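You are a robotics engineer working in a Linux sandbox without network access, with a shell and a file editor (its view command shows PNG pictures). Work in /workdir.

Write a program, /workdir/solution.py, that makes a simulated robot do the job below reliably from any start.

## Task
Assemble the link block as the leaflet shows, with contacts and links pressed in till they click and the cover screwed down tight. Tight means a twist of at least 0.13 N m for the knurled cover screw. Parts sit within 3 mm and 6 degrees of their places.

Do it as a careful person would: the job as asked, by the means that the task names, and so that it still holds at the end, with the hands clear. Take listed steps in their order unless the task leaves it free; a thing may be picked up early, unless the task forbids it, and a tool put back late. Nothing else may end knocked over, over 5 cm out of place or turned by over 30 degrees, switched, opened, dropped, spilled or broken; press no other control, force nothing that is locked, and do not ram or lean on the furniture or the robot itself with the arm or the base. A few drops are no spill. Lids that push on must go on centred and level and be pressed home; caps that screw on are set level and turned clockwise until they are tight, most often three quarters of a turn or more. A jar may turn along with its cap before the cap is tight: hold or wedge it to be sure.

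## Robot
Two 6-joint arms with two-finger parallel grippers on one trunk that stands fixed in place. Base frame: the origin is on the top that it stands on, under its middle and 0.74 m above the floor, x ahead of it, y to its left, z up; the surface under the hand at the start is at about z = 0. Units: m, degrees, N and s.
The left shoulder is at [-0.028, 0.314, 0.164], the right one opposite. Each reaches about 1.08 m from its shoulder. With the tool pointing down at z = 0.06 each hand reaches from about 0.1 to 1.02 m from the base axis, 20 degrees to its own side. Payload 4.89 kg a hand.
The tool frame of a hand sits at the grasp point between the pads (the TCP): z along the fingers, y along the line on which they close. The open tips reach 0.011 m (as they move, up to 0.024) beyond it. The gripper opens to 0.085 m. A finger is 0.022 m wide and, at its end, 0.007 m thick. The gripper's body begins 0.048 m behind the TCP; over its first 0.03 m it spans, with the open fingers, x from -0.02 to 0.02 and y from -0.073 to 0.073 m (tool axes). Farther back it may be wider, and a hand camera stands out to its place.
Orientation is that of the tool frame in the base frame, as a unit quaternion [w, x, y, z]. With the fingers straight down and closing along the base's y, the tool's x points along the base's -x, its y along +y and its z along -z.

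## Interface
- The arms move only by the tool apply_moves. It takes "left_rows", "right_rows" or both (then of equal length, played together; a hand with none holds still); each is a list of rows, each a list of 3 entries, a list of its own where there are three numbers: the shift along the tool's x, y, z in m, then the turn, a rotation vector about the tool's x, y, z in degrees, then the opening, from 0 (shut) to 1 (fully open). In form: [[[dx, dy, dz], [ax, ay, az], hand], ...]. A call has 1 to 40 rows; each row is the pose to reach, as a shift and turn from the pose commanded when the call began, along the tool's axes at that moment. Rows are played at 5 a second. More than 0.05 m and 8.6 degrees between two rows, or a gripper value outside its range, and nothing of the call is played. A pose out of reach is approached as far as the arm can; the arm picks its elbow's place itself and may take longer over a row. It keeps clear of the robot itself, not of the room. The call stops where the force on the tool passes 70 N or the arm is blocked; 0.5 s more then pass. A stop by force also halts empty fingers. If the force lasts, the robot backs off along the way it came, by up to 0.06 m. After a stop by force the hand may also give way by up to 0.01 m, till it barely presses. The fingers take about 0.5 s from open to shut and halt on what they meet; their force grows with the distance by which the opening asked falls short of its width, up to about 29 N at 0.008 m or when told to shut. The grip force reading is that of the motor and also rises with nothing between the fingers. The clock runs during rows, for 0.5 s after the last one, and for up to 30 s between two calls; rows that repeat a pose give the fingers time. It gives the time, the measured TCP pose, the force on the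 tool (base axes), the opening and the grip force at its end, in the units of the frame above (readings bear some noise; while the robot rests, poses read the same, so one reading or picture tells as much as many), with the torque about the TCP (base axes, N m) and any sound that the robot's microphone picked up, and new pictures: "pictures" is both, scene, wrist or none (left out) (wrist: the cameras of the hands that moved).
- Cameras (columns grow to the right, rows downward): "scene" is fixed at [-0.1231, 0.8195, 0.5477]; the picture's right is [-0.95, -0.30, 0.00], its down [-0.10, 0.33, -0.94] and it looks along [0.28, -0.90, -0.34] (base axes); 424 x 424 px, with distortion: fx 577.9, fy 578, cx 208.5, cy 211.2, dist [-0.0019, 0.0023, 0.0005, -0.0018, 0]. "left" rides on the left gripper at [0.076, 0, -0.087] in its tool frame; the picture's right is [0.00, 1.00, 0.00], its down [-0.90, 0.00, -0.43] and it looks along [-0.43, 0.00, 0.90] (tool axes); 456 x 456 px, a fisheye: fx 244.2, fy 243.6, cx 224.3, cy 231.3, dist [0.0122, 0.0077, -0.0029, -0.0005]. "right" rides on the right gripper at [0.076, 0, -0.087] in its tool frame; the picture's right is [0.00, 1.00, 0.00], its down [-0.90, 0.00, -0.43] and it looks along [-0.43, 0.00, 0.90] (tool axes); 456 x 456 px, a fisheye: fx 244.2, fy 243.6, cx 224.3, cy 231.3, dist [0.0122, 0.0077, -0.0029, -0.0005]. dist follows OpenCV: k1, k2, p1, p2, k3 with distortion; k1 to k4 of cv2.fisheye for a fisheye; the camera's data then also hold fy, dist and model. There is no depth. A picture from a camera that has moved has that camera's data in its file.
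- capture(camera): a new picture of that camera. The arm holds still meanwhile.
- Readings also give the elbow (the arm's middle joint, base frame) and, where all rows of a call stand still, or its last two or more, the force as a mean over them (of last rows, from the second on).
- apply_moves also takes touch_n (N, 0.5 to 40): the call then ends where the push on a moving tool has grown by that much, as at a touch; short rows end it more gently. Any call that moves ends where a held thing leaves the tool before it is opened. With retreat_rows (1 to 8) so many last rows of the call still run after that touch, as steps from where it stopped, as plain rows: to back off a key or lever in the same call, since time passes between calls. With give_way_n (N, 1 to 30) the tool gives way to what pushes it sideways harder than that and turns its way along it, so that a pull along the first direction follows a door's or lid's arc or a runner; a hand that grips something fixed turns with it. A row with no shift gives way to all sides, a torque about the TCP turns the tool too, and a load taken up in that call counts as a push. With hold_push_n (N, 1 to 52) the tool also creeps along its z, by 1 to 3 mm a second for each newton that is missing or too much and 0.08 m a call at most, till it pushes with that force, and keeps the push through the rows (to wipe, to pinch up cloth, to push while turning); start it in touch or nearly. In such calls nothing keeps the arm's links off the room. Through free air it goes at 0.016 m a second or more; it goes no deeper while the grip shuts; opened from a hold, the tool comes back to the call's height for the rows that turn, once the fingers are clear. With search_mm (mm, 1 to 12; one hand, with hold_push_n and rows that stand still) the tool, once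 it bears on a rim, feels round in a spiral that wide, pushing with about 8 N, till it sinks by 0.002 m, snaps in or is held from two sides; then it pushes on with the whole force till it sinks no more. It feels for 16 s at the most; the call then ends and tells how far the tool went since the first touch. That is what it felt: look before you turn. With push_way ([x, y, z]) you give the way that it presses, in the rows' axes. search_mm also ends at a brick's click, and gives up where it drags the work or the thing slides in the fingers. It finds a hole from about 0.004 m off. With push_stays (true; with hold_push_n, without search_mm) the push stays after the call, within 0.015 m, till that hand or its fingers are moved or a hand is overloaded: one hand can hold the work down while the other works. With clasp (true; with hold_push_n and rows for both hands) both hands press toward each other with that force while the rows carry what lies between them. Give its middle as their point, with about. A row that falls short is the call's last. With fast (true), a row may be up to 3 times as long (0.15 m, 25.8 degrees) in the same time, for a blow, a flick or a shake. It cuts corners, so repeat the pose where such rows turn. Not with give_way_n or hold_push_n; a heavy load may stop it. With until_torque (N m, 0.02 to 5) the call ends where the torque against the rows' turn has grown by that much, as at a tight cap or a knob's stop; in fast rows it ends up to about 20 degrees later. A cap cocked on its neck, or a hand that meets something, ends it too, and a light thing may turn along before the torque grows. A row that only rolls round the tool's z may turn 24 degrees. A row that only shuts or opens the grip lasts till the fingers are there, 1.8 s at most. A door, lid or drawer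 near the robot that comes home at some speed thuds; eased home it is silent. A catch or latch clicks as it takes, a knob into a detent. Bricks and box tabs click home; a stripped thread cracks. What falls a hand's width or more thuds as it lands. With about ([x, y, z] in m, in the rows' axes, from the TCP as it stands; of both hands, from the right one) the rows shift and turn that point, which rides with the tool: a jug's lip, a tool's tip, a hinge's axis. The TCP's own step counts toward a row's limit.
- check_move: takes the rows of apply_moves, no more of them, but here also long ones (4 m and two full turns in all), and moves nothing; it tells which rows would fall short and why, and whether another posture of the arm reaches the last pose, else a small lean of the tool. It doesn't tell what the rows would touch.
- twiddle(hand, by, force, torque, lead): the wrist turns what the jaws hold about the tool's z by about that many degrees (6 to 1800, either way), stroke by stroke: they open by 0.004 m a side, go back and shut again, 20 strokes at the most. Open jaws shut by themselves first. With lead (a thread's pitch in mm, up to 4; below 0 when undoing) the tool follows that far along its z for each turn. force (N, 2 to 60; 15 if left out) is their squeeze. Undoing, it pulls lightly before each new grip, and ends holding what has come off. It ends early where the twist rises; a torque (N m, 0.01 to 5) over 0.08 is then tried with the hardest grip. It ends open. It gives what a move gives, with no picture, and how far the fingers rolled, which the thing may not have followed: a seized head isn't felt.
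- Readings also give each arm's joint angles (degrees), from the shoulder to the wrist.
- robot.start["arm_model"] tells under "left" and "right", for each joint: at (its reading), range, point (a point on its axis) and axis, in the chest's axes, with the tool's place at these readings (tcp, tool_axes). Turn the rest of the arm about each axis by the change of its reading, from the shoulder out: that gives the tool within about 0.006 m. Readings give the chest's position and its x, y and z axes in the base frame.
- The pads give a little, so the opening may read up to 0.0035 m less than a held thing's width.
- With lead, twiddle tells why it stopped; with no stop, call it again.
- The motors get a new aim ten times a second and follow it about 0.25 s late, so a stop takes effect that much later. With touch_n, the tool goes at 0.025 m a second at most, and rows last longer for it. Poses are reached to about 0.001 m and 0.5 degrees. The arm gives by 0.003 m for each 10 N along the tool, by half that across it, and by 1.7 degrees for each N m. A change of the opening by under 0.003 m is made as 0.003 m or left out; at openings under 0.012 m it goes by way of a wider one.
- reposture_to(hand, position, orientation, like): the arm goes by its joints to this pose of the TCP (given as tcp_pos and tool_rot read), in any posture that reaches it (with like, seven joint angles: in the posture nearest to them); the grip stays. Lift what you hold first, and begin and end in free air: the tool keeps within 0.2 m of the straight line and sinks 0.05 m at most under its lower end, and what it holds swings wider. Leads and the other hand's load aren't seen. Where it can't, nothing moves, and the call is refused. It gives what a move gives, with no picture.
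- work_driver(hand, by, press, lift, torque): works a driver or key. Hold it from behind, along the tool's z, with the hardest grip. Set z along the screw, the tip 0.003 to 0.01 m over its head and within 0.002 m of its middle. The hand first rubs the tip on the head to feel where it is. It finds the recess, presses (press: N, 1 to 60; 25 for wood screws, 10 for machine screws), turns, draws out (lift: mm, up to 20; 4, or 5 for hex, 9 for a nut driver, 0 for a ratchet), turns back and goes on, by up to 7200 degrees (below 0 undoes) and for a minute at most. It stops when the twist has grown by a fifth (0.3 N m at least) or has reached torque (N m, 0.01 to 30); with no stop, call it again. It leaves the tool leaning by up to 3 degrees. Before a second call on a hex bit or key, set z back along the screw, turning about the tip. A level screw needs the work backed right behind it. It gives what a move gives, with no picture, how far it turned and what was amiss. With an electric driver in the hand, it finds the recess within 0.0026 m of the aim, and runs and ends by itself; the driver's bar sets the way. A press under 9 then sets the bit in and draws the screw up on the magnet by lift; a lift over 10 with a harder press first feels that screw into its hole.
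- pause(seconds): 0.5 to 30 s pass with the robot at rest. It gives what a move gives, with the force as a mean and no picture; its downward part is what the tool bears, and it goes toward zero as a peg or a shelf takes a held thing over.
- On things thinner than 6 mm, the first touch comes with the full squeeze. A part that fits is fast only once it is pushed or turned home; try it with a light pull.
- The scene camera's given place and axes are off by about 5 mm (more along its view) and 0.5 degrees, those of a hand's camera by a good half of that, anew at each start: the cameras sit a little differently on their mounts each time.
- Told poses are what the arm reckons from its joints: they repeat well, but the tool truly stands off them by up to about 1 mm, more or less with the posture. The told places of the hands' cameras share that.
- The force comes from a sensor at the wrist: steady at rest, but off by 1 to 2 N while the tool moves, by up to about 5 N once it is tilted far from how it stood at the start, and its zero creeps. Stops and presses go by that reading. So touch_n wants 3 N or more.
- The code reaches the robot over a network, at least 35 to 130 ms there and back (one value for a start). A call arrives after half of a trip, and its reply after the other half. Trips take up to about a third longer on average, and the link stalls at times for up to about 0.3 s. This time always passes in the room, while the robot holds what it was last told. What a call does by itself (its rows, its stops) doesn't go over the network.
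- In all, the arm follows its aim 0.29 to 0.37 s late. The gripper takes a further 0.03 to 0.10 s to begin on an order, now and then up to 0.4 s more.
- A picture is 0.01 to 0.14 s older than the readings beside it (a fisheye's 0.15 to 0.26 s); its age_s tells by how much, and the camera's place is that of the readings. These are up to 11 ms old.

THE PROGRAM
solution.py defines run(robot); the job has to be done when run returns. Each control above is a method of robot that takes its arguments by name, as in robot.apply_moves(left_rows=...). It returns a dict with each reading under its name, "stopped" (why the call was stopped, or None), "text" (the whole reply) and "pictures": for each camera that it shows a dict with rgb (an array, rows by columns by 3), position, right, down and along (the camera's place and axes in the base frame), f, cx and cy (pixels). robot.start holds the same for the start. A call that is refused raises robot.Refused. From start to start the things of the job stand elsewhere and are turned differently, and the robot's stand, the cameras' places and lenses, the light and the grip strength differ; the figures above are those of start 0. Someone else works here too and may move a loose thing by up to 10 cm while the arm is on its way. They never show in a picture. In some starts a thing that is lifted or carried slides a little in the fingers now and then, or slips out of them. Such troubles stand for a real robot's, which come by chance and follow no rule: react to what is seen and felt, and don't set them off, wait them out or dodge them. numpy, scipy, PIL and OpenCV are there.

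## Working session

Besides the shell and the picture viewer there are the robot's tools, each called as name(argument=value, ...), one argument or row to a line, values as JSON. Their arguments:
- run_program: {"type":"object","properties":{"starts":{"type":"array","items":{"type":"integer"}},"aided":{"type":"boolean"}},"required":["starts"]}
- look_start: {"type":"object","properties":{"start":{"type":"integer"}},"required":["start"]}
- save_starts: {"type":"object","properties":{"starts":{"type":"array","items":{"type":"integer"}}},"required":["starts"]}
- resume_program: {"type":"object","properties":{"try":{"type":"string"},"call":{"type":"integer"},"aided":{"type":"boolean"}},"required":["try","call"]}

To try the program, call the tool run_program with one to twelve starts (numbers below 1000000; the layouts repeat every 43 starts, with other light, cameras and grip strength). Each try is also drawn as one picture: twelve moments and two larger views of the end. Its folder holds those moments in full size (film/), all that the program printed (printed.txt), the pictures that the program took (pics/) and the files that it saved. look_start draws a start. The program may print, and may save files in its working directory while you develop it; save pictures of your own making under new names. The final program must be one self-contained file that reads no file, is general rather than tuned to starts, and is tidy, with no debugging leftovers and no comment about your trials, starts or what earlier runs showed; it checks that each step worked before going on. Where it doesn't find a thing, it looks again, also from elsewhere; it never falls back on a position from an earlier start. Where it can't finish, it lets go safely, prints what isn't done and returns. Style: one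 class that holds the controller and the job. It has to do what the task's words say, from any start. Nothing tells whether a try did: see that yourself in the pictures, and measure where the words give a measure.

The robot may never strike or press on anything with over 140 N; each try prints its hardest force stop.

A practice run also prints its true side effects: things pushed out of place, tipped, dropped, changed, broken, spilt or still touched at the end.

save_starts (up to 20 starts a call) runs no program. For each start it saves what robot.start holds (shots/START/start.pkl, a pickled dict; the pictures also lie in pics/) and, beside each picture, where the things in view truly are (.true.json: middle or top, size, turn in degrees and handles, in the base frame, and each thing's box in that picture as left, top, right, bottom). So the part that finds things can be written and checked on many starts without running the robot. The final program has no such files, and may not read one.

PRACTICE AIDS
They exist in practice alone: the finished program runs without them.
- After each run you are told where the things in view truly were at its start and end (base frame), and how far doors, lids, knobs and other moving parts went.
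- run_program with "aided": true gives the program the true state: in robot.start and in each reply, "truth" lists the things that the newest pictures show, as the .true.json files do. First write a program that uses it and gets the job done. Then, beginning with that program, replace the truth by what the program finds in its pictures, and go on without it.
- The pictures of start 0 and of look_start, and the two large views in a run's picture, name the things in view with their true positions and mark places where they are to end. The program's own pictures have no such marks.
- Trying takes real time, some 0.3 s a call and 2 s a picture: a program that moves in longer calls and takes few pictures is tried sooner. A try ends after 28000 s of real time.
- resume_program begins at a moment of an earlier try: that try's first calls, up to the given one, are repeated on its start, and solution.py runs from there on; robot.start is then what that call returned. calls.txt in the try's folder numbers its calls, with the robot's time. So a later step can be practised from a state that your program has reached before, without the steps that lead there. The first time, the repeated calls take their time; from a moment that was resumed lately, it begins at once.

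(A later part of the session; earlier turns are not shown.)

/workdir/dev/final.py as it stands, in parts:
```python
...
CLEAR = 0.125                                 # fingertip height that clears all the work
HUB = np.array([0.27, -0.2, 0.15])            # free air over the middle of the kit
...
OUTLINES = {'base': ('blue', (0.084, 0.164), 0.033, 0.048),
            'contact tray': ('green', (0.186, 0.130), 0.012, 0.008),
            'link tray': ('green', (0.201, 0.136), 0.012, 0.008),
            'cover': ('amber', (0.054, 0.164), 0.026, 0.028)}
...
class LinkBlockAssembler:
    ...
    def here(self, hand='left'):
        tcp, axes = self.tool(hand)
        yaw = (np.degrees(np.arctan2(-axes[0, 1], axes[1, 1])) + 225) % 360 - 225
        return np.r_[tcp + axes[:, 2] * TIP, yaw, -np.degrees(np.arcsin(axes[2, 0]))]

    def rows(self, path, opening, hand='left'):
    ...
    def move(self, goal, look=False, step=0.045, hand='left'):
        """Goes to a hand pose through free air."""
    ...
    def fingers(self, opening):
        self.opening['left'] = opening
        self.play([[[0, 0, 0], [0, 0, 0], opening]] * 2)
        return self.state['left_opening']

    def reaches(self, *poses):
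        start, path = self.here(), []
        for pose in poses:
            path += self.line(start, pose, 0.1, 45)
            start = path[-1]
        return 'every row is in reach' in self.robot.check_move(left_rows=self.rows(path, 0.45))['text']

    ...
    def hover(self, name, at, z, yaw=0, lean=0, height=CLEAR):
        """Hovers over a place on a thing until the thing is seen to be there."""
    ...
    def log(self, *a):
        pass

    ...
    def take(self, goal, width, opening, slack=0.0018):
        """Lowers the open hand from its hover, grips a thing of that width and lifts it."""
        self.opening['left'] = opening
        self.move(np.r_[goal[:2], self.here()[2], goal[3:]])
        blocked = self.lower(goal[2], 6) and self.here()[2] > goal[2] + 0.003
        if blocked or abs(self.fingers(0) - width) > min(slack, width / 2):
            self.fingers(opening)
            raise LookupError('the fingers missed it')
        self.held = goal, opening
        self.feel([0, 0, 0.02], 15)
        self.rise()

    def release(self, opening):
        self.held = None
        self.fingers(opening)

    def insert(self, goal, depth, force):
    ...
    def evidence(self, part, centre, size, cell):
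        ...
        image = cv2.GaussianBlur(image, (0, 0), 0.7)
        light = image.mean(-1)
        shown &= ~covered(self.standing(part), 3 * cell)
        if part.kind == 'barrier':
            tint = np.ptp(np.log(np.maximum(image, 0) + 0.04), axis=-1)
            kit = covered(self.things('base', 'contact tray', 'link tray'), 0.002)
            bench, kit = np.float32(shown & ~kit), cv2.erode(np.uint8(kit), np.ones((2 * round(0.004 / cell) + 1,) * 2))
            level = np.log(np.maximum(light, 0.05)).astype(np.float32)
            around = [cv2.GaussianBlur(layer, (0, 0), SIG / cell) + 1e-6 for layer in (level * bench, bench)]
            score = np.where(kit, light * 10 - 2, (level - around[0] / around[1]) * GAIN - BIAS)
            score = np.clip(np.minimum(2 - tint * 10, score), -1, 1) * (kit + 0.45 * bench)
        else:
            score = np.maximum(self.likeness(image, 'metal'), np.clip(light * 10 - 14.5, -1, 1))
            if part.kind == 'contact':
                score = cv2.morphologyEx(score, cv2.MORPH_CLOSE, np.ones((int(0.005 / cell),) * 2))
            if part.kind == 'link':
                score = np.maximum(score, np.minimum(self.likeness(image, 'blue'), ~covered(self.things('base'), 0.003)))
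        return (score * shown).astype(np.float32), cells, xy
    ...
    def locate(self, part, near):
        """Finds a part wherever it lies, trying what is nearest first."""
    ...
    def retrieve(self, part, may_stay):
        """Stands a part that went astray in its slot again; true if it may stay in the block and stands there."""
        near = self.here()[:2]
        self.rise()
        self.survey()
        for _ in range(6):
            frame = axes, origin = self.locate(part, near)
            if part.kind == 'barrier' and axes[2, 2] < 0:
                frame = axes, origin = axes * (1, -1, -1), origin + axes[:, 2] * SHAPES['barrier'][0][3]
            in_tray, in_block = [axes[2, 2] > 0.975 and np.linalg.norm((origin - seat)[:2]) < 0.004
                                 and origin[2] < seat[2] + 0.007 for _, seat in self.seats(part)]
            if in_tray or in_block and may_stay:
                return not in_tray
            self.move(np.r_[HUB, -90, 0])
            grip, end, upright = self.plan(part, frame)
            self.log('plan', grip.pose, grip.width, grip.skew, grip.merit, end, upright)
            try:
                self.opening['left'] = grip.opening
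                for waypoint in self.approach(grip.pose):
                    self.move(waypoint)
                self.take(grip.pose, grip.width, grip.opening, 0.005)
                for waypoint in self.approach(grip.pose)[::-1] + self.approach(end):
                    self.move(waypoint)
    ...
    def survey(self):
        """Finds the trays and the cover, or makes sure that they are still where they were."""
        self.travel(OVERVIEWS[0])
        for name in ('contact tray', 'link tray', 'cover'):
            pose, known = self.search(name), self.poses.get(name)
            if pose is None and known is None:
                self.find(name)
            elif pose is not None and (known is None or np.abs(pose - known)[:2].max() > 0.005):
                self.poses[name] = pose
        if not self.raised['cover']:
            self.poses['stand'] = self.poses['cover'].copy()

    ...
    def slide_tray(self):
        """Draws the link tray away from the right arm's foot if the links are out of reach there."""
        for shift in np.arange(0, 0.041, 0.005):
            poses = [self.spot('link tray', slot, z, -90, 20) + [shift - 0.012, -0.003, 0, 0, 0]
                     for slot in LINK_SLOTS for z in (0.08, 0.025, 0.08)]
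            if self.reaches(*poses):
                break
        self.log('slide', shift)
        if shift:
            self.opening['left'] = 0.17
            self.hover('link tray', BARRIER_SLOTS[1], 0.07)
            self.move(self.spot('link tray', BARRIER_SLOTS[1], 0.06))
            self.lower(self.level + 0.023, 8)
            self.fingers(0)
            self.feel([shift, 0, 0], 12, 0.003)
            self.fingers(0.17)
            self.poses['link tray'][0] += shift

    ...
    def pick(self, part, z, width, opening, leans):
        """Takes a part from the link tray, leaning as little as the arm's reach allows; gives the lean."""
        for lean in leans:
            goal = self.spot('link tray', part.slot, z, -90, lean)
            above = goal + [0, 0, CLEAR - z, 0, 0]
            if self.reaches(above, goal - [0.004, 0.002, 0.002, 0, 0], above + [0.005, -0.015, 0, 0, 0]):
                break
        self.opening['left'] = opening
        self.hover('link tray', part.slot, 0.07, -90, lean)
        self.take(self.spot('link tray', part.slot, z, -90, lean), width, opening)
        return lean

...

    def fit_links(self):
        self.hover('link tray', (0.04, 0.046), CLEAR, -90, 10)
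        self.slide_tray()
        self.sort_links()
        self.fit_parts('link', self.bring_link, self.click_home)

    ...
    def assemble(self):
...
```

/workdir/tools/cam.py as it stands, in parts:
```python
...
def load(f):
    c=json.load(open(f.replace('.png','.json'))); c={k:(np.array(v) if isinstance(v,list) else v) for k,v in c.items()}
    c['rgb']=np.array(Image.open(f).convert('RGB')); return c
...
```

View /workdir/v/a.png

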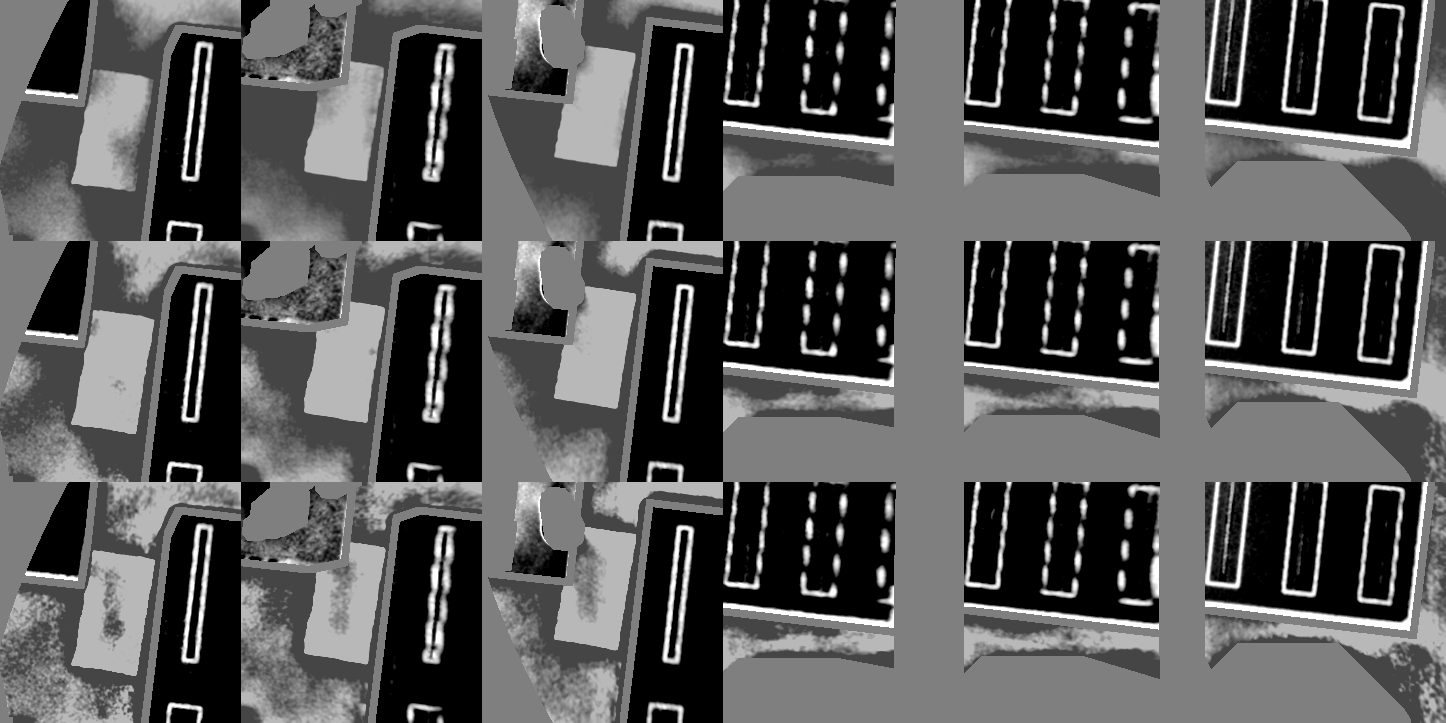

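```bash
cd /workdir && python3 - <<'E'
s=open('dev/final.py').read()
def rep(a,b,n=1):
    global s
    assert s.count(a)==n,(a,s.count(a))
    s=s.replace(a,b)
rep("SIG / cell","0.02 / cell"); rep("* GAIN - BIAS","* 14 - 1.1")
rep("""        self.rise()
        self.survey()
        for _ in range(6):
            frame = axes, origin = self.locate(part, near)
""","""        self.rise()
        self.survey()
        for _ in range(6):
            self.hover(part.tray, part.slot, CLEAR, -90, 15)
            frame = axes, origin = self.locate(part, near)
""")
rep("np.linalg.norm((origin - seat)[:2]) < 0.004","np.linalg.norm((origin - seat)[:2]) < 0.005")
rep("""            self.move(np.r_[HUB, -90, 0])
            grip, end""","""            self.opening['left'] = 1 if part.kind == 'barrier' else 0.5
            self.move(np.r_[HUB, -90, 0])
            grip, end""")
rep("""        \"\"\"Finds the trays and the cover, or makes sure that they are still where they were.\"\"\"""","""        \"\"\"Finds the things of the kit, or makes sure that they are still where they were.\"\"\"""")
rep("for name in ('contact tray', 'link tray', 'cover'):\n            pose, known","for name in OUTLINES:\n            pose, known")
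rep("np.abs(pose - known)[:2].max() > 0.005):\n                self.poses[name] = pose","np.abs(pose - known)[:2].max() > 0.003):\n                self.poses[name] = pose")
rep("""    def reaches(self, *poses):
""","""    def reaches(self, *poses):
        \"\"\"Whether the hand can go through these poses, with the fingers as open as they now are.\"\"\"
""")
rep("self.rows(path, 0.45)","self.rows(path, self.opening['left'])")
rep("+ [shift - 0.012, -0.003, 0, 0, 0]","+ [shift - 0.008, 0, 0, 0, 0]")
rep("""    def fit_links(self):
""","""    def fit_links(self):
        self.opening['left'] = 0.42
""")
rep("""        for lean in leans:
            goal""","""        self.opening['left'] = opening
        self.move(np.r_[self.here()[:2], max(self.here()[2], CLEAR), self.here()[3:]], step=0.02)
        for lean in leans:
            goal""")
rep("""                break
        self.opening['left'] = opening
        self.hover('link tray', part.slot, 0.07""","""                break
        self.hover('link tray', part.slot, 0.07""")
rep("goal - [0.004, 0.002, 0.002, 0, 0]","goal - [0.002, 0.002, 0, 0, 0]")
open('dev/final.py','w').write(s)
E
cat > dev/entry_drop.py <<'E'
def DEV_ENTRY(j, P=0.45):
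    import random
    rnd = random.Random(int(abs(j.state['left_tcp_pos'][0] * 1e4)) + SEED)
    real_take, real_retrieve, seen = j.take, j.retrieve, set()
    def take(goal, width, opening, slack=0.0018):
        key = (round(goal[0], 2), round(goal[1], 2), width)
        first = slack < 0.004 and not any(k[2] == width and abs(k[0] - key[0]) + abs(k[1] - key[1]) < 0.015 for k in seen)
        seen.add(key)
        if not (first and rnd.random() < PROB.get(width, P)):
            return real_take(goal, width, opening, slack)
        rise = j.rise; h = rnd.uniform(0.05, 0.125)
        j.rise = lambda *a: rise(h)
        try: real_take(goal, width, opening, slack)
        finally: j.rise = rise
        j.held = None; j.fingers(min((width + 0.004) / 0.085, 1)); j.log('DROP', h)
        raise LookupError('DROP')
    j.take = take
    j.assemble()
SEED = 0
PROB = {0.013: 0.4, 0.024: 0.6, 0.076: 0.7, 0.018: 0.6, 0.02: 0.7}
E
cat dev/final.py dev/tail.py dev/entry_drop.py > solution.py
```

```text
(no output)
```

run_program(
  starts=[16,19,24,25,26,27],
  aided=true,
)

```text
start 16: the program ran to its end; ended at 515 s after 282 calls; force stops 0; side effects: none; picture: runs/034_start16/film.png
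truly, at the start (base frame, m): blue contact base middle [0.369, -0.235, 0.036], turned -70.0 degrees; white phase barrier middle [0.343, -0.387, 0.027], turned -95.0 degrees; white phase barrier middle [0.339, -0.429, 0.027], turned -95.0 degrees; amber clear cover middle [0.224, -0.245, 0.032], turned -90.0 degrees; heavy fork contact middle [0.159, -0.02, 0.024], turned -36.0 degrees; heavy fork contact middle [0.178, -0.083, 0.024], turned -94.0 degrees; heavy fork contact middle [0.216, -0.002, 0.024], turned -62.0 degrees; heavy fork contact middle [0.235, -0.065, 0.024], turned -45.0 degrees; heavy fork contact middle [0.273, 0.016, 0.024], turned -51.0 degrees; heavy fork contact middle [0.293, -0.047, 0.024], turned -31.0 degrees; red blade link middle [0.237, -0.424, 0.023], turned -95.0 degrees; yellow blade link middle [0.233, -0.47, 0.023], turned -95.0 degrees; blue blade link middle [0.241, -0.378, 0.023], turned -95.0 degrees; knurled cover screw middle [0.309, -0.475, 0.018], turned 35.0 degrees; knurled cover screw middle [0.363, -0.479, 0.018], turned 55.0 degrees; link block leaflet middle [0.581, -0.226, 0.133], turned -87.0 degrees
truly, at the end (base frame, m): blue contact base middle [0.369, -0.234, 0.036], turned -70.0 degrees; white phase barrier middle [0.343, -0.387, 0.027], turned -95.0 degrees; white phase barrier middle [0.339, -0.429, 0.027], turned -95.0 degrees; amber clear cover middle [0.224, -0.245, 0.032], turned -90.0 degrees; heavy fork contact middle [0.159, -0.017, 0.03], turned -28.0 degrees; heavy fork contact middle [0.403, -0.264, 0.031], turned -70.0 degrees; heavy fork contact middle [0.348, -0.242, 0.031], turned -70.0 degrees; heavy fork contact middle [0.39, -0.227, 0.031], turned -70.0 degrees; heavy fork contact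 middle [0.335, -0.204, 0.031], turned -70.0 degrees; heavy fork contact middle [0.376, -0.189, 0.031], turned -70.0 degrees; red blade link middle [0.237, -0.424, 0.023], turned -95.0 degrees; yellow blade link middle [0.233, -0.47, 0.023], turned -95.0 degrees; blue blade link middle [0.241, -0.378, 0.023], turned -95.0 degrees; knurled cover screw middle [0.309, -0.475, 0.018], turned 35.0 degrees; knurled cover screw middle [0.363, -0.479, 0.018], turned 55.0 degrees; link block leaflet middle [0.581, -0.226, 0.133], turned -87.0 degrees
A contact needs another go: DROP.
A contact needs another go: it slipped out of the fingers.
A contact needs another go: DROP.
A contact needs another go: DROP.
A contact needs another go: it does not stand in its hole.
A contact needs another go: it does not stand in its hole.
A contact needs another go: it does not stand in its hole.
A contact needs another go: it does not stand in its hole.
A contact needs another go: it does not stand in its hole.
A contact needs another go: it does not stand in its hole.
A contact needs another go: it does not stand in its hole.
Stopped, because a contact could not be fitted. Not done: contacts, links, barriers, cover, cover screws.

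start 19: the program ran to its end; ended at 1447 s after 633 calls; force stops 0; side effects: none; picture: runs/034_start19/film.png
truly, at the start (base frame, m): blue contact base middle [0.379, -0.231, 0.036], turned -98.0 degrees; white phase barrier middle [0.356, -0.37, 0.027], turned -82.0 degrees; white phase barrier middle [0.362, -0.412, 0.027], turned -82.0 degrees; amber clear cover middle [0.27, -0.235, 0.032], turned -97.0 degrees; heavy fork contact middle [0.208, 0.006, 0.024], turned -67.0 degrees; heavy fork contact middle [0.192, -0.058, 0.024], turned -125.0 degrees; heavy fork contact middle [0.266, -0.008, 0.024], turned -93.0 degrees; heavy fork contact middle [0.251, -0.072, 0.024], turned -76.0 degrees; heavy fork contact middle [0.325, -0.022, 0.024], turned -82.0 degrees; heavy fork contact middle [0.309, -0.086, 0.024], turned -62.0 degrees; red blade link middle [0.261, -0.43, 0.023], turned -82.0 degrees; yellow blade link middle [0.268, -0.476, 0.023], turned -82.0 degrees; blue blade link middle [0.255, -0.385, 0.023], turned -82.0 degrees; knurled cover screw middle [0.343, -0.463, 0.018], turned 48.0 degrees; knurled cover screw middle [0.396, -0.456, 0.018], turned 69.0 degrees; green kit board middle [0.315, -0.423, 0.008], turned -82.0 degrees
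truly, at the end (base frame, m): blue contact base middle [0.38, -0.231, 0.036], turned -98.0 degrees; white phase barrier middle [0.382, -0.211, 0.046], turned -97.0 degrees; white phase barrier middle [0.377, -0.25, 0.046], turned -97.0 degrees; amber clear cover middle [0.379, -0.231, 0.079], turned -97.0 degrees; heavy fork contact middle [0.352, -0.267, 0.031], turned -98.0 degrees; heavy fork contact middle [0.358, -0.228, 0.031], turned -97.0 degrees; heavy fork contact middle [0.363, -0.188, 0.031], turned -97.0 degrees; heavy fork contact middle [0.407, -0.194, 0.031], turned -97.0 degrees; red blade link middle [0.385, -0.191, 0.05], turned -98.0 degrees; yellow blade link middle [0.38, -0.231, 0.05], turned -97.0 degrees; blue blade link middle [0.374, -0.27, 0.05], turned -98.0 degrees; knurled cover screw middle [0.389, -0.161, 0.074], turned -27.0 degrees; knurled cover screw middle [0.37, -0.3, 0.074], turned 120.0 degrees; green kit board middle [0.27, -0.235, 0.011], turned -97.0 degrees; link block leaflet middle [0.593, -0.256, 0.133], turned -95.0 degrees; green kit board middle [0.253, -0.04, 0.008], turned -104.0 degrees
A contact needs another go: DROP.
A link needs another go: DROP.
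A link needs another go: DROP.
A barrier needs another go: DROP.
A barrier needs another go: DROP.
A screw needs another go: DROP.
A screw needs another go: DROP.
The link block is assembled.

start 24: the program ran to its end; ended at 920 s after 417 calls; force stops 0; side effects: none; picture: runs/034_start24/film.png
truly, at the start (base frame, m): blue contact base middle [0.372, -0.224, 0.036], turned -90.0 degrees; white phase barrier middle [0.39, -0.405, 0.027], turned -88.0 degrees; white phase barrier middle [0.391, -0.447, 0.027], turned -88.0 degrees; amber clear cover middle [0.249, -0.246, 0.032], turned -82.0 degrees; heavy fork contact middle [0.263, 0.033, 0.024], turned -51.0 degrees; heavy fork contact middle [0.266, -0.033, 0.024], turned -109.0 degrees; heavy fork contact middle [0.323, 0.035, 0.024], turned -77.0 degrees; heavy fork contact middle [0.326, -0.031, 0.024], turned -60.0 degrees; heavy fork contact middle [0.383, 0.038, 0.024], turned -66.0 degrees; heavy fork contact middle [0.385, -0.028, 0.024], turned -46.0 degrees; red blade link middle [0.289, -0.454, 0.023], turned -88.0 degrees; yellow blade link middle [0.291, -0.5, 0.023], turned -88.0 degrees; blue blade link middle [0.288, -0.408, 0.023], turned -88.0 degrees; knurled cover screw middle [0.366, -0.496, 0.018], turned 42.0 degrees; knurled cover screw middle [0.42, -0.494, 0.018], turned 62.0 degrees; link block leaflet middle [0.598, -0.16, 0.133], turned -95.0 degrees
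truly, at the end (base frame, m): blue contact base middle [0.369, -0.22, 0.036], turned -90.0 degrees; white phase barrier middle [0.369, -0.2, 0.046], turned -90.0 degrees; white phase barrier middle [0.369, -0.24, 0.046], turned -90.0 degrees; amber clear cover middle [0.369, -0.22, 0.079], turned -90.0 degrees; heavy fork contact middle [0.347, -0.18, 0.031], turned -89.0 degrees; heavy fork contact middle [0.391, -0.18, 0.031], turned -90.0 degrees; red blade link middle [0.369, -0.18, 0.05], turned -90.0 degrees; knurled cover screw middle [0.369, -0.15, 0.074], turned 32.0 degrees; knurled cover screw middle [0.472, -0.477, 0.012], turned 164.0 degrees; green kit board middle [0.249, -0.246, 0.011], turned -82.0 degrees; link block leaflet middle [0.598, -0.16, 0.133], turned -95.0 degrees; green kit board middle [0.322, 0.002, 0.008], turned -88.0 degrees; green kit board middle [0.342, -0.452, 0.008], turned -88.0 degrees; black pressure gauge middle [0.354, 0.137, 0.041], turned -68.0 degrees; push-in hose tail middle [0.292, 0.137, 0.03], turned 177.0 degrees; blue release collet middle [0.23, 0.137, 0.016], turned -136.0 degrees
A contact needs another go: DROP.
A barrier needs another go: DROP.
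A barrier needs another go: DROP.
A screw needs another go: DROP.
A screw needs another go: DROP.
Stopped, because a screw lies where the hand cannot take it. Not done: cover screws.

start 25: the program ran to its end; ended at 1177 s after 517 calls; force stops 0; side effects: none; picture: runs/034_start25/film.png
truly, at the start (base frame, m): blue contact base middle [0.33, -0.241, 0.036], turned -86.0 degrees; white phase barrier middle [0.296, -0.383, 0.027], turned -82.0 degrees; white phase barrier middle [0.302, -0.425, 0.027], turned -82.0 degrees; amber clear cover middle [0.226, -0.235, 0.032], turned -90.0 degrees; heavy fork contact middle [0.211, -0.02, 0.024], turned -59.0 degrees; heavy fork contact middle [0.205, -0.086, 0.024], turned -117.0 degrees; heavy fork contact middle [0.271, -0.027, 0.024], turned -86.0 degrees; heavy fork contact middle [0.264, -0.092, 0.024], turned -68.0 degrees; heavy fork contact middle [0.331, -0.033, 0.024], turned -74.0 degrees; heavy fork contact middle [0.324, -0.099, 0.024], turned -54.0 degrees; red blade link middle [0.202, -0.443, 0.023], turned -82.0 degrees; yellow blade link middle [0.209, -0.489, 0.023], turned -82.0 degrees; blue blade link middle [0.195, -0.398, 0.023], turned -82.0 degrees; knurled cover screw middle [0.283, -0.476, 0.018], turned 48.0 degrees; knurled cover screw middle [0.337, -0.468, 0.018], turned 69.0 degrees; green kit board middle [0.268, -0.06, 0.008], turned -96.0 degrees
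truly, at the end (base frame, m): blue contact base middle [0.33, -0.24, 0.036], turned -86.0 degrees; white phase barrier middle [0.329, -0.22, 0.046], turned -86.0 degrees; white phase barrier middle [0.332, -0.26, 0.046], turned -86.0 degrees; amber clear cover middle [0.33, -0.24, 0.079], turned -86.0 degrees; heavy fork contact middle [0.311, -0.281, 0.031], turned -86.0 degrees; heavy fork contact middle [0.308, -0.241, 0.031], turned -86.0 degrees; heavy fork contact middle [0.306, -0.202, 0.031], turned -86.0 degrees; red blade link middle [0.328, -0.2, 0.05], turned -86.0 degrees; yellow blade link middle [0.33, -0.24, 0.05], turned -86.0 degrees; blue blade link middle [0.333, -0.28, 0.05], turned -86.0 degrees; knurled cover screw middle [0.325, -0.17, 0.074], turned 28.0 degrees; knurled cover screw middle [0.335, -0.31, 0.074], turned -13.0 degrees; link block leaflet middle [0.53, -0.282, 0.133], turned -80.0 degrees; green kit board middle [0.226, -0.235, 0.011], turned -90.0 degrees; green kit board middle [0.269, -0.059, 0.008], turned -96.0 degrees; green kit board middle [0.289, -0.436, 0.008], turned -83.0 degrees
A contact needs another go: DROP.
A link needs another go: DROP.
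A barrier needs another go: DROP.
A barrier needs another go: DROP.
The cover needs another go: DROP.
The link block is assembled.

start 26: the program ran to its end; ended at 916 s after 535 calls; force stops 0; side effects: none; picture: runs/034_start26/film.png
truly, at the start (base frame, m): blue contact base middle [0.34, -0.248, 0.036], turned -95.0 degrees; white phase barrier middle [0.292, -0.382, 0.027], turned -89.0 degrees; white phase barrier middle [0.292, -0.424, 0.027], turned -89.0 degrees; amber clear cover middle [0.226, -0.247, 0.032], turned -86.0 degrees; heavy fork contact middle [0.126, -0.031, 0.024], turned -46.0 degrees; heavy fork contact middle [0.134, -0.096, 0.024], turned -104.0 degrees; heavy fork contact middle [0.185, -0.023, 0.024], turned -72.0 degrees; heavy fork contact middle [0.194, -0.089, 0.024], turned -55.0 degrees; heavy fork contact middle [0.245, -0.015, 0.024], turned -61.0 degrees; heavy fork contact middle [0.253, -0.081, 0.024], turned -41.0 degrees; red blade link middle [0.19, -0.429, 0.023], turned -89.0 degrees; yellow blade link middle [0.191, -0.475, 0.023], turned -89.0 degrees; blue blade link middle [0.19, -0.383, 0.023], turned -89.0 degrees; knurled cover screw middle [0.267, -0.472, 0.018], turned 41.0 degrees; knurled cover screw middle [0.321, -0.471, 0.018], turned 61.0 degrees; black pressure gauge middle [0.354, 0.137, 0.041], turned -68.0 degrees
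truly, at the end (base frame, m): blue contact base middle [0.336, -0.245, 0.036], turned -99.0 degrees; amber clear cover middle [0.336, -0.245, 0.079], turned -99.0 degrees; knurled cover screw middle [0.331, -0.466, 0.028], turned 111.0 degrees; knurled cover screw middle [0.35, -0.471, 0.018], turned 58.0 degrees; green kit board middle [0.226, -0.247, 0.011], turned -86.0 degrees; link block leaflet middle [0.603, -0.267, 0.133], turned -88.0 degrees; green kit board middle [0.188, -0.056, 0.008], turned -82.0 degrees; green kit board middle [0.274, -0.427, 0.008], turned -90.0 degrees; black pressure gauge middle [0.354, 0.137, 0.041], turned -68.0 degrees; black kit board middle [0.292, 0.17, 0.008], turned -90.0 degrees
A contact needs another go: DROP.
A contact needs another go: DROP.
A contact needs another go: DROP.
A link needs another go: DROP.
A link needs another go: DROP.
A link needs another go: DROP.
A barrier needs another go: DROP.
A barrier needs another go: DROP.
The cover needs another go: DROP.
The cover needs another go: DROP.
A screw needs another go: DROP.
Stopped, because a screw lies where the hand cannot take it. Not done: cover screws.

start 27: the program ran to its end; ended at 644 s after 454 calls; force stops 1, the hardest at 70 N; side effects: none; picture: runs/034_start27/film.png
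truly, at the start (base frame, m): blue contact base middle [0.345, -0.225, 0.036], turned -70.0 degrees; white phase barrier middle [0.309, -0.368, 0.027], turned -80.0 degrees; white phase barrier middle [0.316, -0.409, 0.027], turned -80.0 degrees; amber clear cover middle [0.219, -0.221, 0.032], turned -96.0 degrees; heavy fork contact middle [0.236, 0.008, 0.024], turned -48.0 degrees; heavy fork contact middle [0.242, -0.058, 0.024], turned -106.0 degrees; heavy fork contact middle [0.296, 0.013, 0.024], turned -75.0 degrees; heavy fork contact middle [0.302, -0.053, 0.024], turned -57.0 degrees; heavy fork contact middle [0.356, 0.018, 0.024], turned -63.0 degrees; heavy fork contact middle [0.362, -0.048, 0.024], turned -43.0 degrees; red blade link middle [0.217, -0.432, 0.023], turned -80.0 degrees; yellow blade link middle [0.225, -0.477, 0.023], turned -80.0 degrees; blue blade link middle [0.208, -0.386, 0.023], turned -80.0 degrees; knurled cover screw middle [0.3, -0.461, 0.018], turned 50.0 degrees; knurled cover screw middle [0.353, -0.451, 0.018], turned 71.0 degrees; link block leaflet middle [0.584, -0.16, 0.133], turned -84.0 degrees
truly, at the end (base frame, m): blue contact base middle [0.345, -0.225, 0.036], turned -70.0 degrees; white phase barrier middle [0.316, -0.369, 0.027], turned -80.0 degrees; white phase barrier middle [0.324, -0.41, 0.027], turned -80.0 degrees; amber clear cover middle [0.219, -0.221, 0.032], turned -96.0 degrees; heavy fork contact middle [0.338, -0.27, 0.031], turned -70.0 degrees; heavy fork contact middle [0.38, -0.255, 0.031], turned -70.0 degrees; heavy fork contact middle [0.325, -0.233, 0.031], turned 110.0 degrees; heavy fork contact middle [0.366, -0.218, 0.031], turned -70.0 degrees; heavy fork contact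 middle [0.311, -0.195, 0.031], turned -70.0 degrees; heavy fork contact middle [0.353, -0.18, 0.031], turned -70.0 degrees; red blade link middle [0.332, -0.187, 0.05], turned -70.0 degrees; yellow blade link middle [0.237, -0.467, 0.023], turned -88.0 degrees; blue blade link middle [0.216, -0.387, 0.023], turned -80.0 degrees; knurled cover screw middle [0.306, -0.462, 0.018], turned 50.0 degrees; knurled cover screw middle [0.36, -0.452, 0.018], turned 71.0 degrees; link block leaflet middle [0.584, -0.16, 0.133], turned -84.0 degrees
A contact needs another go: DROP.
A contact needs another go: DROP.
A contact needs another go: it slipped out of the fingers.
A link needs another go: DROP.
A link needs another go: DROP.
Stopped, because a link lies where the hand cannot take it. Not done: links, barriers, cover, cover screws.
```

```bash
cd /workdir && cat > dev/rec.py <<'E'
"""trace of recoveries"""
import sys,glob,re,pickle,numpy as np
np.set_printoptions(precision=0,suppress=True)
for pat in sys.argv[1:]:
  for d in sorted(glob.glob(f'/workdir/runs/{pat}')):
    print('==',d.split('/')[-1]); n=0; nchk=0; lastpic=None
    for l in open(d+'/log.txt'):
        l=l.rstrip()
        if l.startswith('#'):
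            n=int(l[1:].split()[0])
            if 'look_at' in l: lastpic=n
            if ' check ' in l: nchk+=1
            if 'force on the tool passed' in l or 'N ' in l and 'stopped' in l and 'TOUCH' not in l or 'left the tool' in l or 'blocked' in l or 'out of reach' in l or 'thud' in l: print('    !',re.sub(r"\{.*\}|; the commanded pose.*",'',l)[:230])
        elif '>> DROP' in l: print(f'  #{n} DROP',l.split()[-1])
        elif '>> locate' in l:
            v=[np.array(x.split(),float) for x in re.findall(r'\[(.*?)\]',l)]; m=l.split()[-1]
            tr=''
            try:
                T=pickle.load(open(f'{d}/p_{lastpic:03d}.pkl','rb'))['r']['truth']
                T=[t for t in T if t['name'].split()[-1] in('contact','link','barrier','screw')]
                t=min(T,key=lambda t:np.linalg.norm(np.array(t['centre'])-v[1]-v[2]*0.015)); k=t['name'].split()[-1]
                h={'contact':.02,'link':.015,'barrier':.021,'screw':.01175}[k]
                tr=f"{k} at {np.array(t['centre'])*1e3} err {(v[1]+v[2]*h-t['centre'])*1e3} tilt {np.degrees(np.arccos(v[2][2])):.0f}/{t['tilt']}"
            except Exception as e: tr=str(v[1]*1e3)
            print(f'    #{n} locate',tr,'az %.0f'%np.degrees(np.arctan2(v[2][1],v[2][0])),m[:4]); nchk=0
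        elif '>> plan' in l:
            v=[np.array(x.split(),float) for x in re.findall(r'\[(.*?)\]',l)]; r=re.sub(r'\[.*?\]','',l).split()[2:]
            print(f'    #{n} plan',v[0]*[1e3,1e3,1e3,1,1],'->',v[1]*[1e3,1e3,1e3,1,1],'w,skew,merit,up',*r,'checks',nchk); planned=True
        elif '>> insert' in l and 'retrieve' in prev:
            v=np.array(re.findall(r'\[(.*?)\]',l)[0].split(),float); print('       insert',v[:3]*1e3,'search' if 'search_mm' in prev else '',l.split()[-1])
        prev=l
E
python3 dev/rec.py '034_*'
```

```text
== 034_start16
    ! #23 t52.7 fingers<take<bring_contact [291.7 -47.3 123.2] F [ 0.3 -0.6 -0.2] o 0.0172 0.1  ['heard: thud']
  #23 DROP 0.1234
    #33 locate contact at [293. -47.  24.] err [-0.  0. -0.] tilt 0/0 az 39 0.79
    ! #80 t153.9 move<rise<take [177.2 -82.7  60.2] F [-0.2 -0.3 -0.5] o 0. 22.5  ['stopped in row 2 (left hand): the held thing left the tool
    #91 locate contact at [177. -83.  24.] err [ 0.  1. -0.] tilt 2/0 az 86 0.64
  #119 DROP 0.063
    #130 locate contact at [272.  15.  24.] err [ 1.  0. -0.] tilt 0/0 az 6 0.76
  #178 DROP 0.0784
    #189 locate contact at [159. -17.  30.] err [ 1.  0. -2.] tilt 12/13 az 51 0.81
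    #202 locate contact at [159. -17.  30.] err [ 1.  0. -2.] tilt 12/13 az 54 0.79
    #215 locate contact at [159. -17.  30.] err [ 0.  1. -2.] tilt 12/13 az 48 0.81
    #228 locate contact at [159. -17.  30.] err [ 1. -0. -3.] tilt 12/13 az 49 0.77
    #241 locate contact at [159. -17.  30.] err [ 1.  0. -3.] tilt 12/13 az 50 0.82
    #254 locate contact at [159. -17.  30.] err [ 1.  0. -3.] tilt 12/13 az 52 0.83
    #267 locate contact at [159. -17.  30.] err [ 1.  0. -2.] tilt 12/13 az 48 0.81
    #280 locate contact at [159. -17.  30.] err [ 1. -0. -3.] tilt 12/13 az 54 0.84
== 034_start19
  #110 DROP 0.0875
    #121 locate contact at [193. -54.  24.] err [ 2. -1. -0.] tilt 90/85 az -138 1.42
    #129 plan [189. -60.  24.  42.  40.] -> [267.  -9.  31. -43. -50.] w,skew,merit,up 0.013 0. 0.9095 1. checks 7
       insert [-7.  2.  1.] search 0.
    #157 locate contact at [261.  -8.  24.] err [ 2. -1.  0.] tilt 1/0 az 89 0.72
  #229 DROP 0.1123
    #242 locate link at [ 269. -476.   23.] err [ 1. -0.  3.] tilt 1/0 az 143 0.68
  #271 DROP 0.0544
    #284 locate link at [ 256. -385.   23.] err [ 1. -0.  1.] tilt 0/0 az -22 0.58
  #313 DROP 0.0628
    #324 locate barrier at [ 358. -370.   27.] err [1. 1. 3.] tilt 3/0 az -79 0.52
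  #353 DROP 0.0773
    #364 locate barrier at [ 365. -412.   27.] err [1. 1. 3.] tilt 2/0 az -80 0.54
  #417 DROP 0.0913
    #428 locate screw at [ 317. -475.   28.] err [ 1. -1.  0.] tilt 178/180 az -115 1.57
    #433 plan [ 318. -478.   23. -101.   35.] -> [290. -50.  25. -14. -36.] w,skew,merit,up 0.02 0. 0.3532 0. checks 4
    #458 locate screw at [303. -49.  24.] err [ 2. -1.  1.] tilt 62/60 az 156 1.39
    #462 plan [302. -49.  23. -24.  25.] -> [ 346. -466.   24.   68.  -37.] w,skew,merit,up 0.02 0. 0.9461 1. checks 3
       insert [ 6. -1. -1.] search 0.
    #491 locate screw at [ 352. -467.   18.] err [ 1. -1.  0.] tilt 1/0 az -46 1.51
  #530 DROP 0.0928
    #541 locate screw at [ 307. -525.   12.] err [ 2. -1.  0.] tilt 179/180 az -78 1.46
    #546 plan [ 309. -529.    7.  -85.   35.] -> [291. -50.  26. -14. -36.] w,skew,merit,up 0.02 0. 0.3423 0. checks 4
    #571 locate screw at [304. -52.  24.] err [ 1. -1.  0.] tilt 61/60 az 165 1.36
    #574 plan [ 307.  -54.   24. -195.  -40.] -> [ 406. -461.   21.  -53.   21.] w,skew,merit,up 0.02 0. 0.92 1. checks 2
       insert [ 4.  7. -0.] search 0.
    #603 locate screw at [ 411. -456.   18.] err [ 1. -1.  0.] tilt 1/0 az 29 1.48
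== 034_start24
  #81 DROP 0.11
    #92 locate contact at [381.  37.  24.] err [ 2. -1. -0.] tilt 2/0 az 95 0.67
  #222 DROP 0.0666
    #233 locate barrier at [ 389. -406.   27.] err [0. 0. 3.] tilt 7/4 az -90 0.56
  #270 DROP 0.0576
    #281 locate barrier at [ 391. -446.   27.] err [0. 1. 1.] tilt 1/3 az -34 0.52
  #354 DROP 0.0793
    #365 locate screw at [ 366. -495.   18.] err [ 0. -2. -0.] tilt 1/0 az 51 1.58
  #404 DROP 0.0952
    ! #407 t904.5 move<travel<hover [ 415.7 -473.4  132. ] F [ 0.4 -0.2  1.7] o 0.0244 0.2  ['left hand out of reach, approached as far as the arm can: row 12 (row 12: joint 3 at its end (1 is at the shoulder); short by 0.023 m and 6.0 
    #415 locate screw at [ 472. -477.   12.] err [ 0. -1. -1.] tilt 179/180 az -47 1.23
== 034_start25
  #128 DROP 0.0687
    #139 locate contact at [213. -20.  24.] err [ 2. -0.  0.] tilt 0/0 az 21 0.68
  #223 DROP 0.0981
    #237 locate link at [ 195. -411.   23.] err [ 2. -1.  1.] tilt 90/90 az -148 1.25
    #261 plan [ 205. -407.   14. -148.    5.] -> [245. -91.  12. -96.   5.] w,skew,merit,up 0.064 0. 0.9704 0. checks 23
    #286 locate link at [ 244. -104.   23.] err [ 2. -1. -0.] tilt 90/90 az -96 1.19
    #289 plan [ 245. -105.   25.  -96.  -50.] -> [ 224. -397.   24.  -82.   40.] w,skew,merit,up 0.024 0. 0.6811 1. checks 2
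       insert [-0.  0.  1.] search 1.
    #318 locate link at [ 224. -399.   23.] err [ 0. -0.  1.] tilt 0/0 az -160 0.57
  #347 DROP 0.1188
    #358 locate barrier at [ 327. -385.   27.] err [1. 0. 1.] tilt 7/4 az -87 0.51
  #394 DROP 0.1121
    #405 locate barrier at [ 334. -426.   27.] err [1. 0. 1.] tilt 179/0 az 100 0.50
  #434 DROP 0.0751
== 034_start26
  #30 DROP 0.0562
    #41 locate contact at [253. -81.  24.] err [ 0.  1. -1.] tilt 0/0 az 172 0.72
  #109 DROP 0.1158
    #120 locate contact at [244. -15.  24.] err [-0.  0. -1.] tilt 1/0 az 56 0.65
  #169 DROP 0.0546
    #180 locate contact at [125. -31.  24.] err [ 0.  1. -1.] tilt 0/0 az 158 0.60
  #228 DROP 0.1118
    #242 locate link at [ 223. -427.   23.] err [-1.  0.  1.] tilt 0/0 az 48 0.67
  #271 DROP 0.0909
    #285 locate link at [ 222. -473.   23.] err [-1.  2.  1.] tilt 2/0 az 94 0.50
  #314 DROP 0.0814
    #328 locate link at [ 222. -381.   23.] err [-1.  0. -0.] tilt 0/0 az -53 0.57
  #357 DROP 0.1035
    #368 locate barrier at [ 323. -382.   27.] err [-1.  2.  1.] tilt 172/3 az 82 0.55
    ! #417 t719.0 fingers<take<pick [ 322.  -423.4  120.6] F [-0.5  0.1 -0.4] o 0.0801 0.1  ['heard: thud']
  #417 DROP 0.1205
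    #428 locate barrier at [ 322. -423.   27.] err [-0.  3.  3.] tilt 179/0 az 92 0.59
  #460 DROP 0.0687
    ! #471 t830.8 fingers<take<fit_cover [ 221.9 -239.7  121.4] F [-0.1 -0.1 -0.6] o 0.0225 0.1  ['heard: thud']
  #471 DROP 0.1215
  #505 DROP 0.0673
    #516 locate screw at [ 331. -466.   28.] err [-1.  1. -1.] tilt 178/180 az -66 1.29
== 034_start27
  #23 DROP 0.0744
    #34 locate contact at [361. -48.  24.] err [-1. -0. -1.] tilt 1/0 az 29 0.73
  #122 DROP 0.0942
    #133 locate contact at [379. -19.  23.] err [-0.  1. -1.] tilt 90/90 az -98 1.39
    #139 plan [378. -18.  16. -30. -10.] -> [336. -18.  17. -85. -10.] w,skew,merit,up 0.04 -22. 0.411 0. checks 5
    #164 locate contact at [336. -18.  23.] err [ 0. -1. -1.] tilt 90/90 az -152 1.36
    #167 plan [333. -20.  23.  28.  35.] -> [294.  10.  28. -55. -50.] w,skew,merit,up 0.0165 0. 0.5854 1. checks 2
       insert [-0.  2.  1.] search 1.
    #193 locate contact at [294.  12.  24.] err [-1. -0.  0.] tilt 0/0 az -49 0.75
    ! #200 t399.6 feel<take<take [292.8  10.8  42.8] F [-0.9  1.2  2.1] o 0.014 0.  ['stopped in row 7 (left hand): the force on the tool passed its limit at 70 N (the readings are from after the stop)
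    #211 locate contact at [296.  10.  24.] err [-1. -0. -0.] tilt 0/0 az -53 0.80
    ! #275 t542.4 fingers<take<pick [ 223.8 -431.5  124.5] F [-0.3  0.7 -1.1] o 0.0281 0.1  ['heard: thud']
  #275 DROP 0.1244
    #288 locate link at [ 225. -433.   23.] err [-1. -0.  2.] tilt 1/4 az -69 0.71
  #317 DROP 0.1062
    #331 locate link at [ 237. -467.   23.] err [-1. -0.  0.] tilt 90/90 az 98 0.89
```

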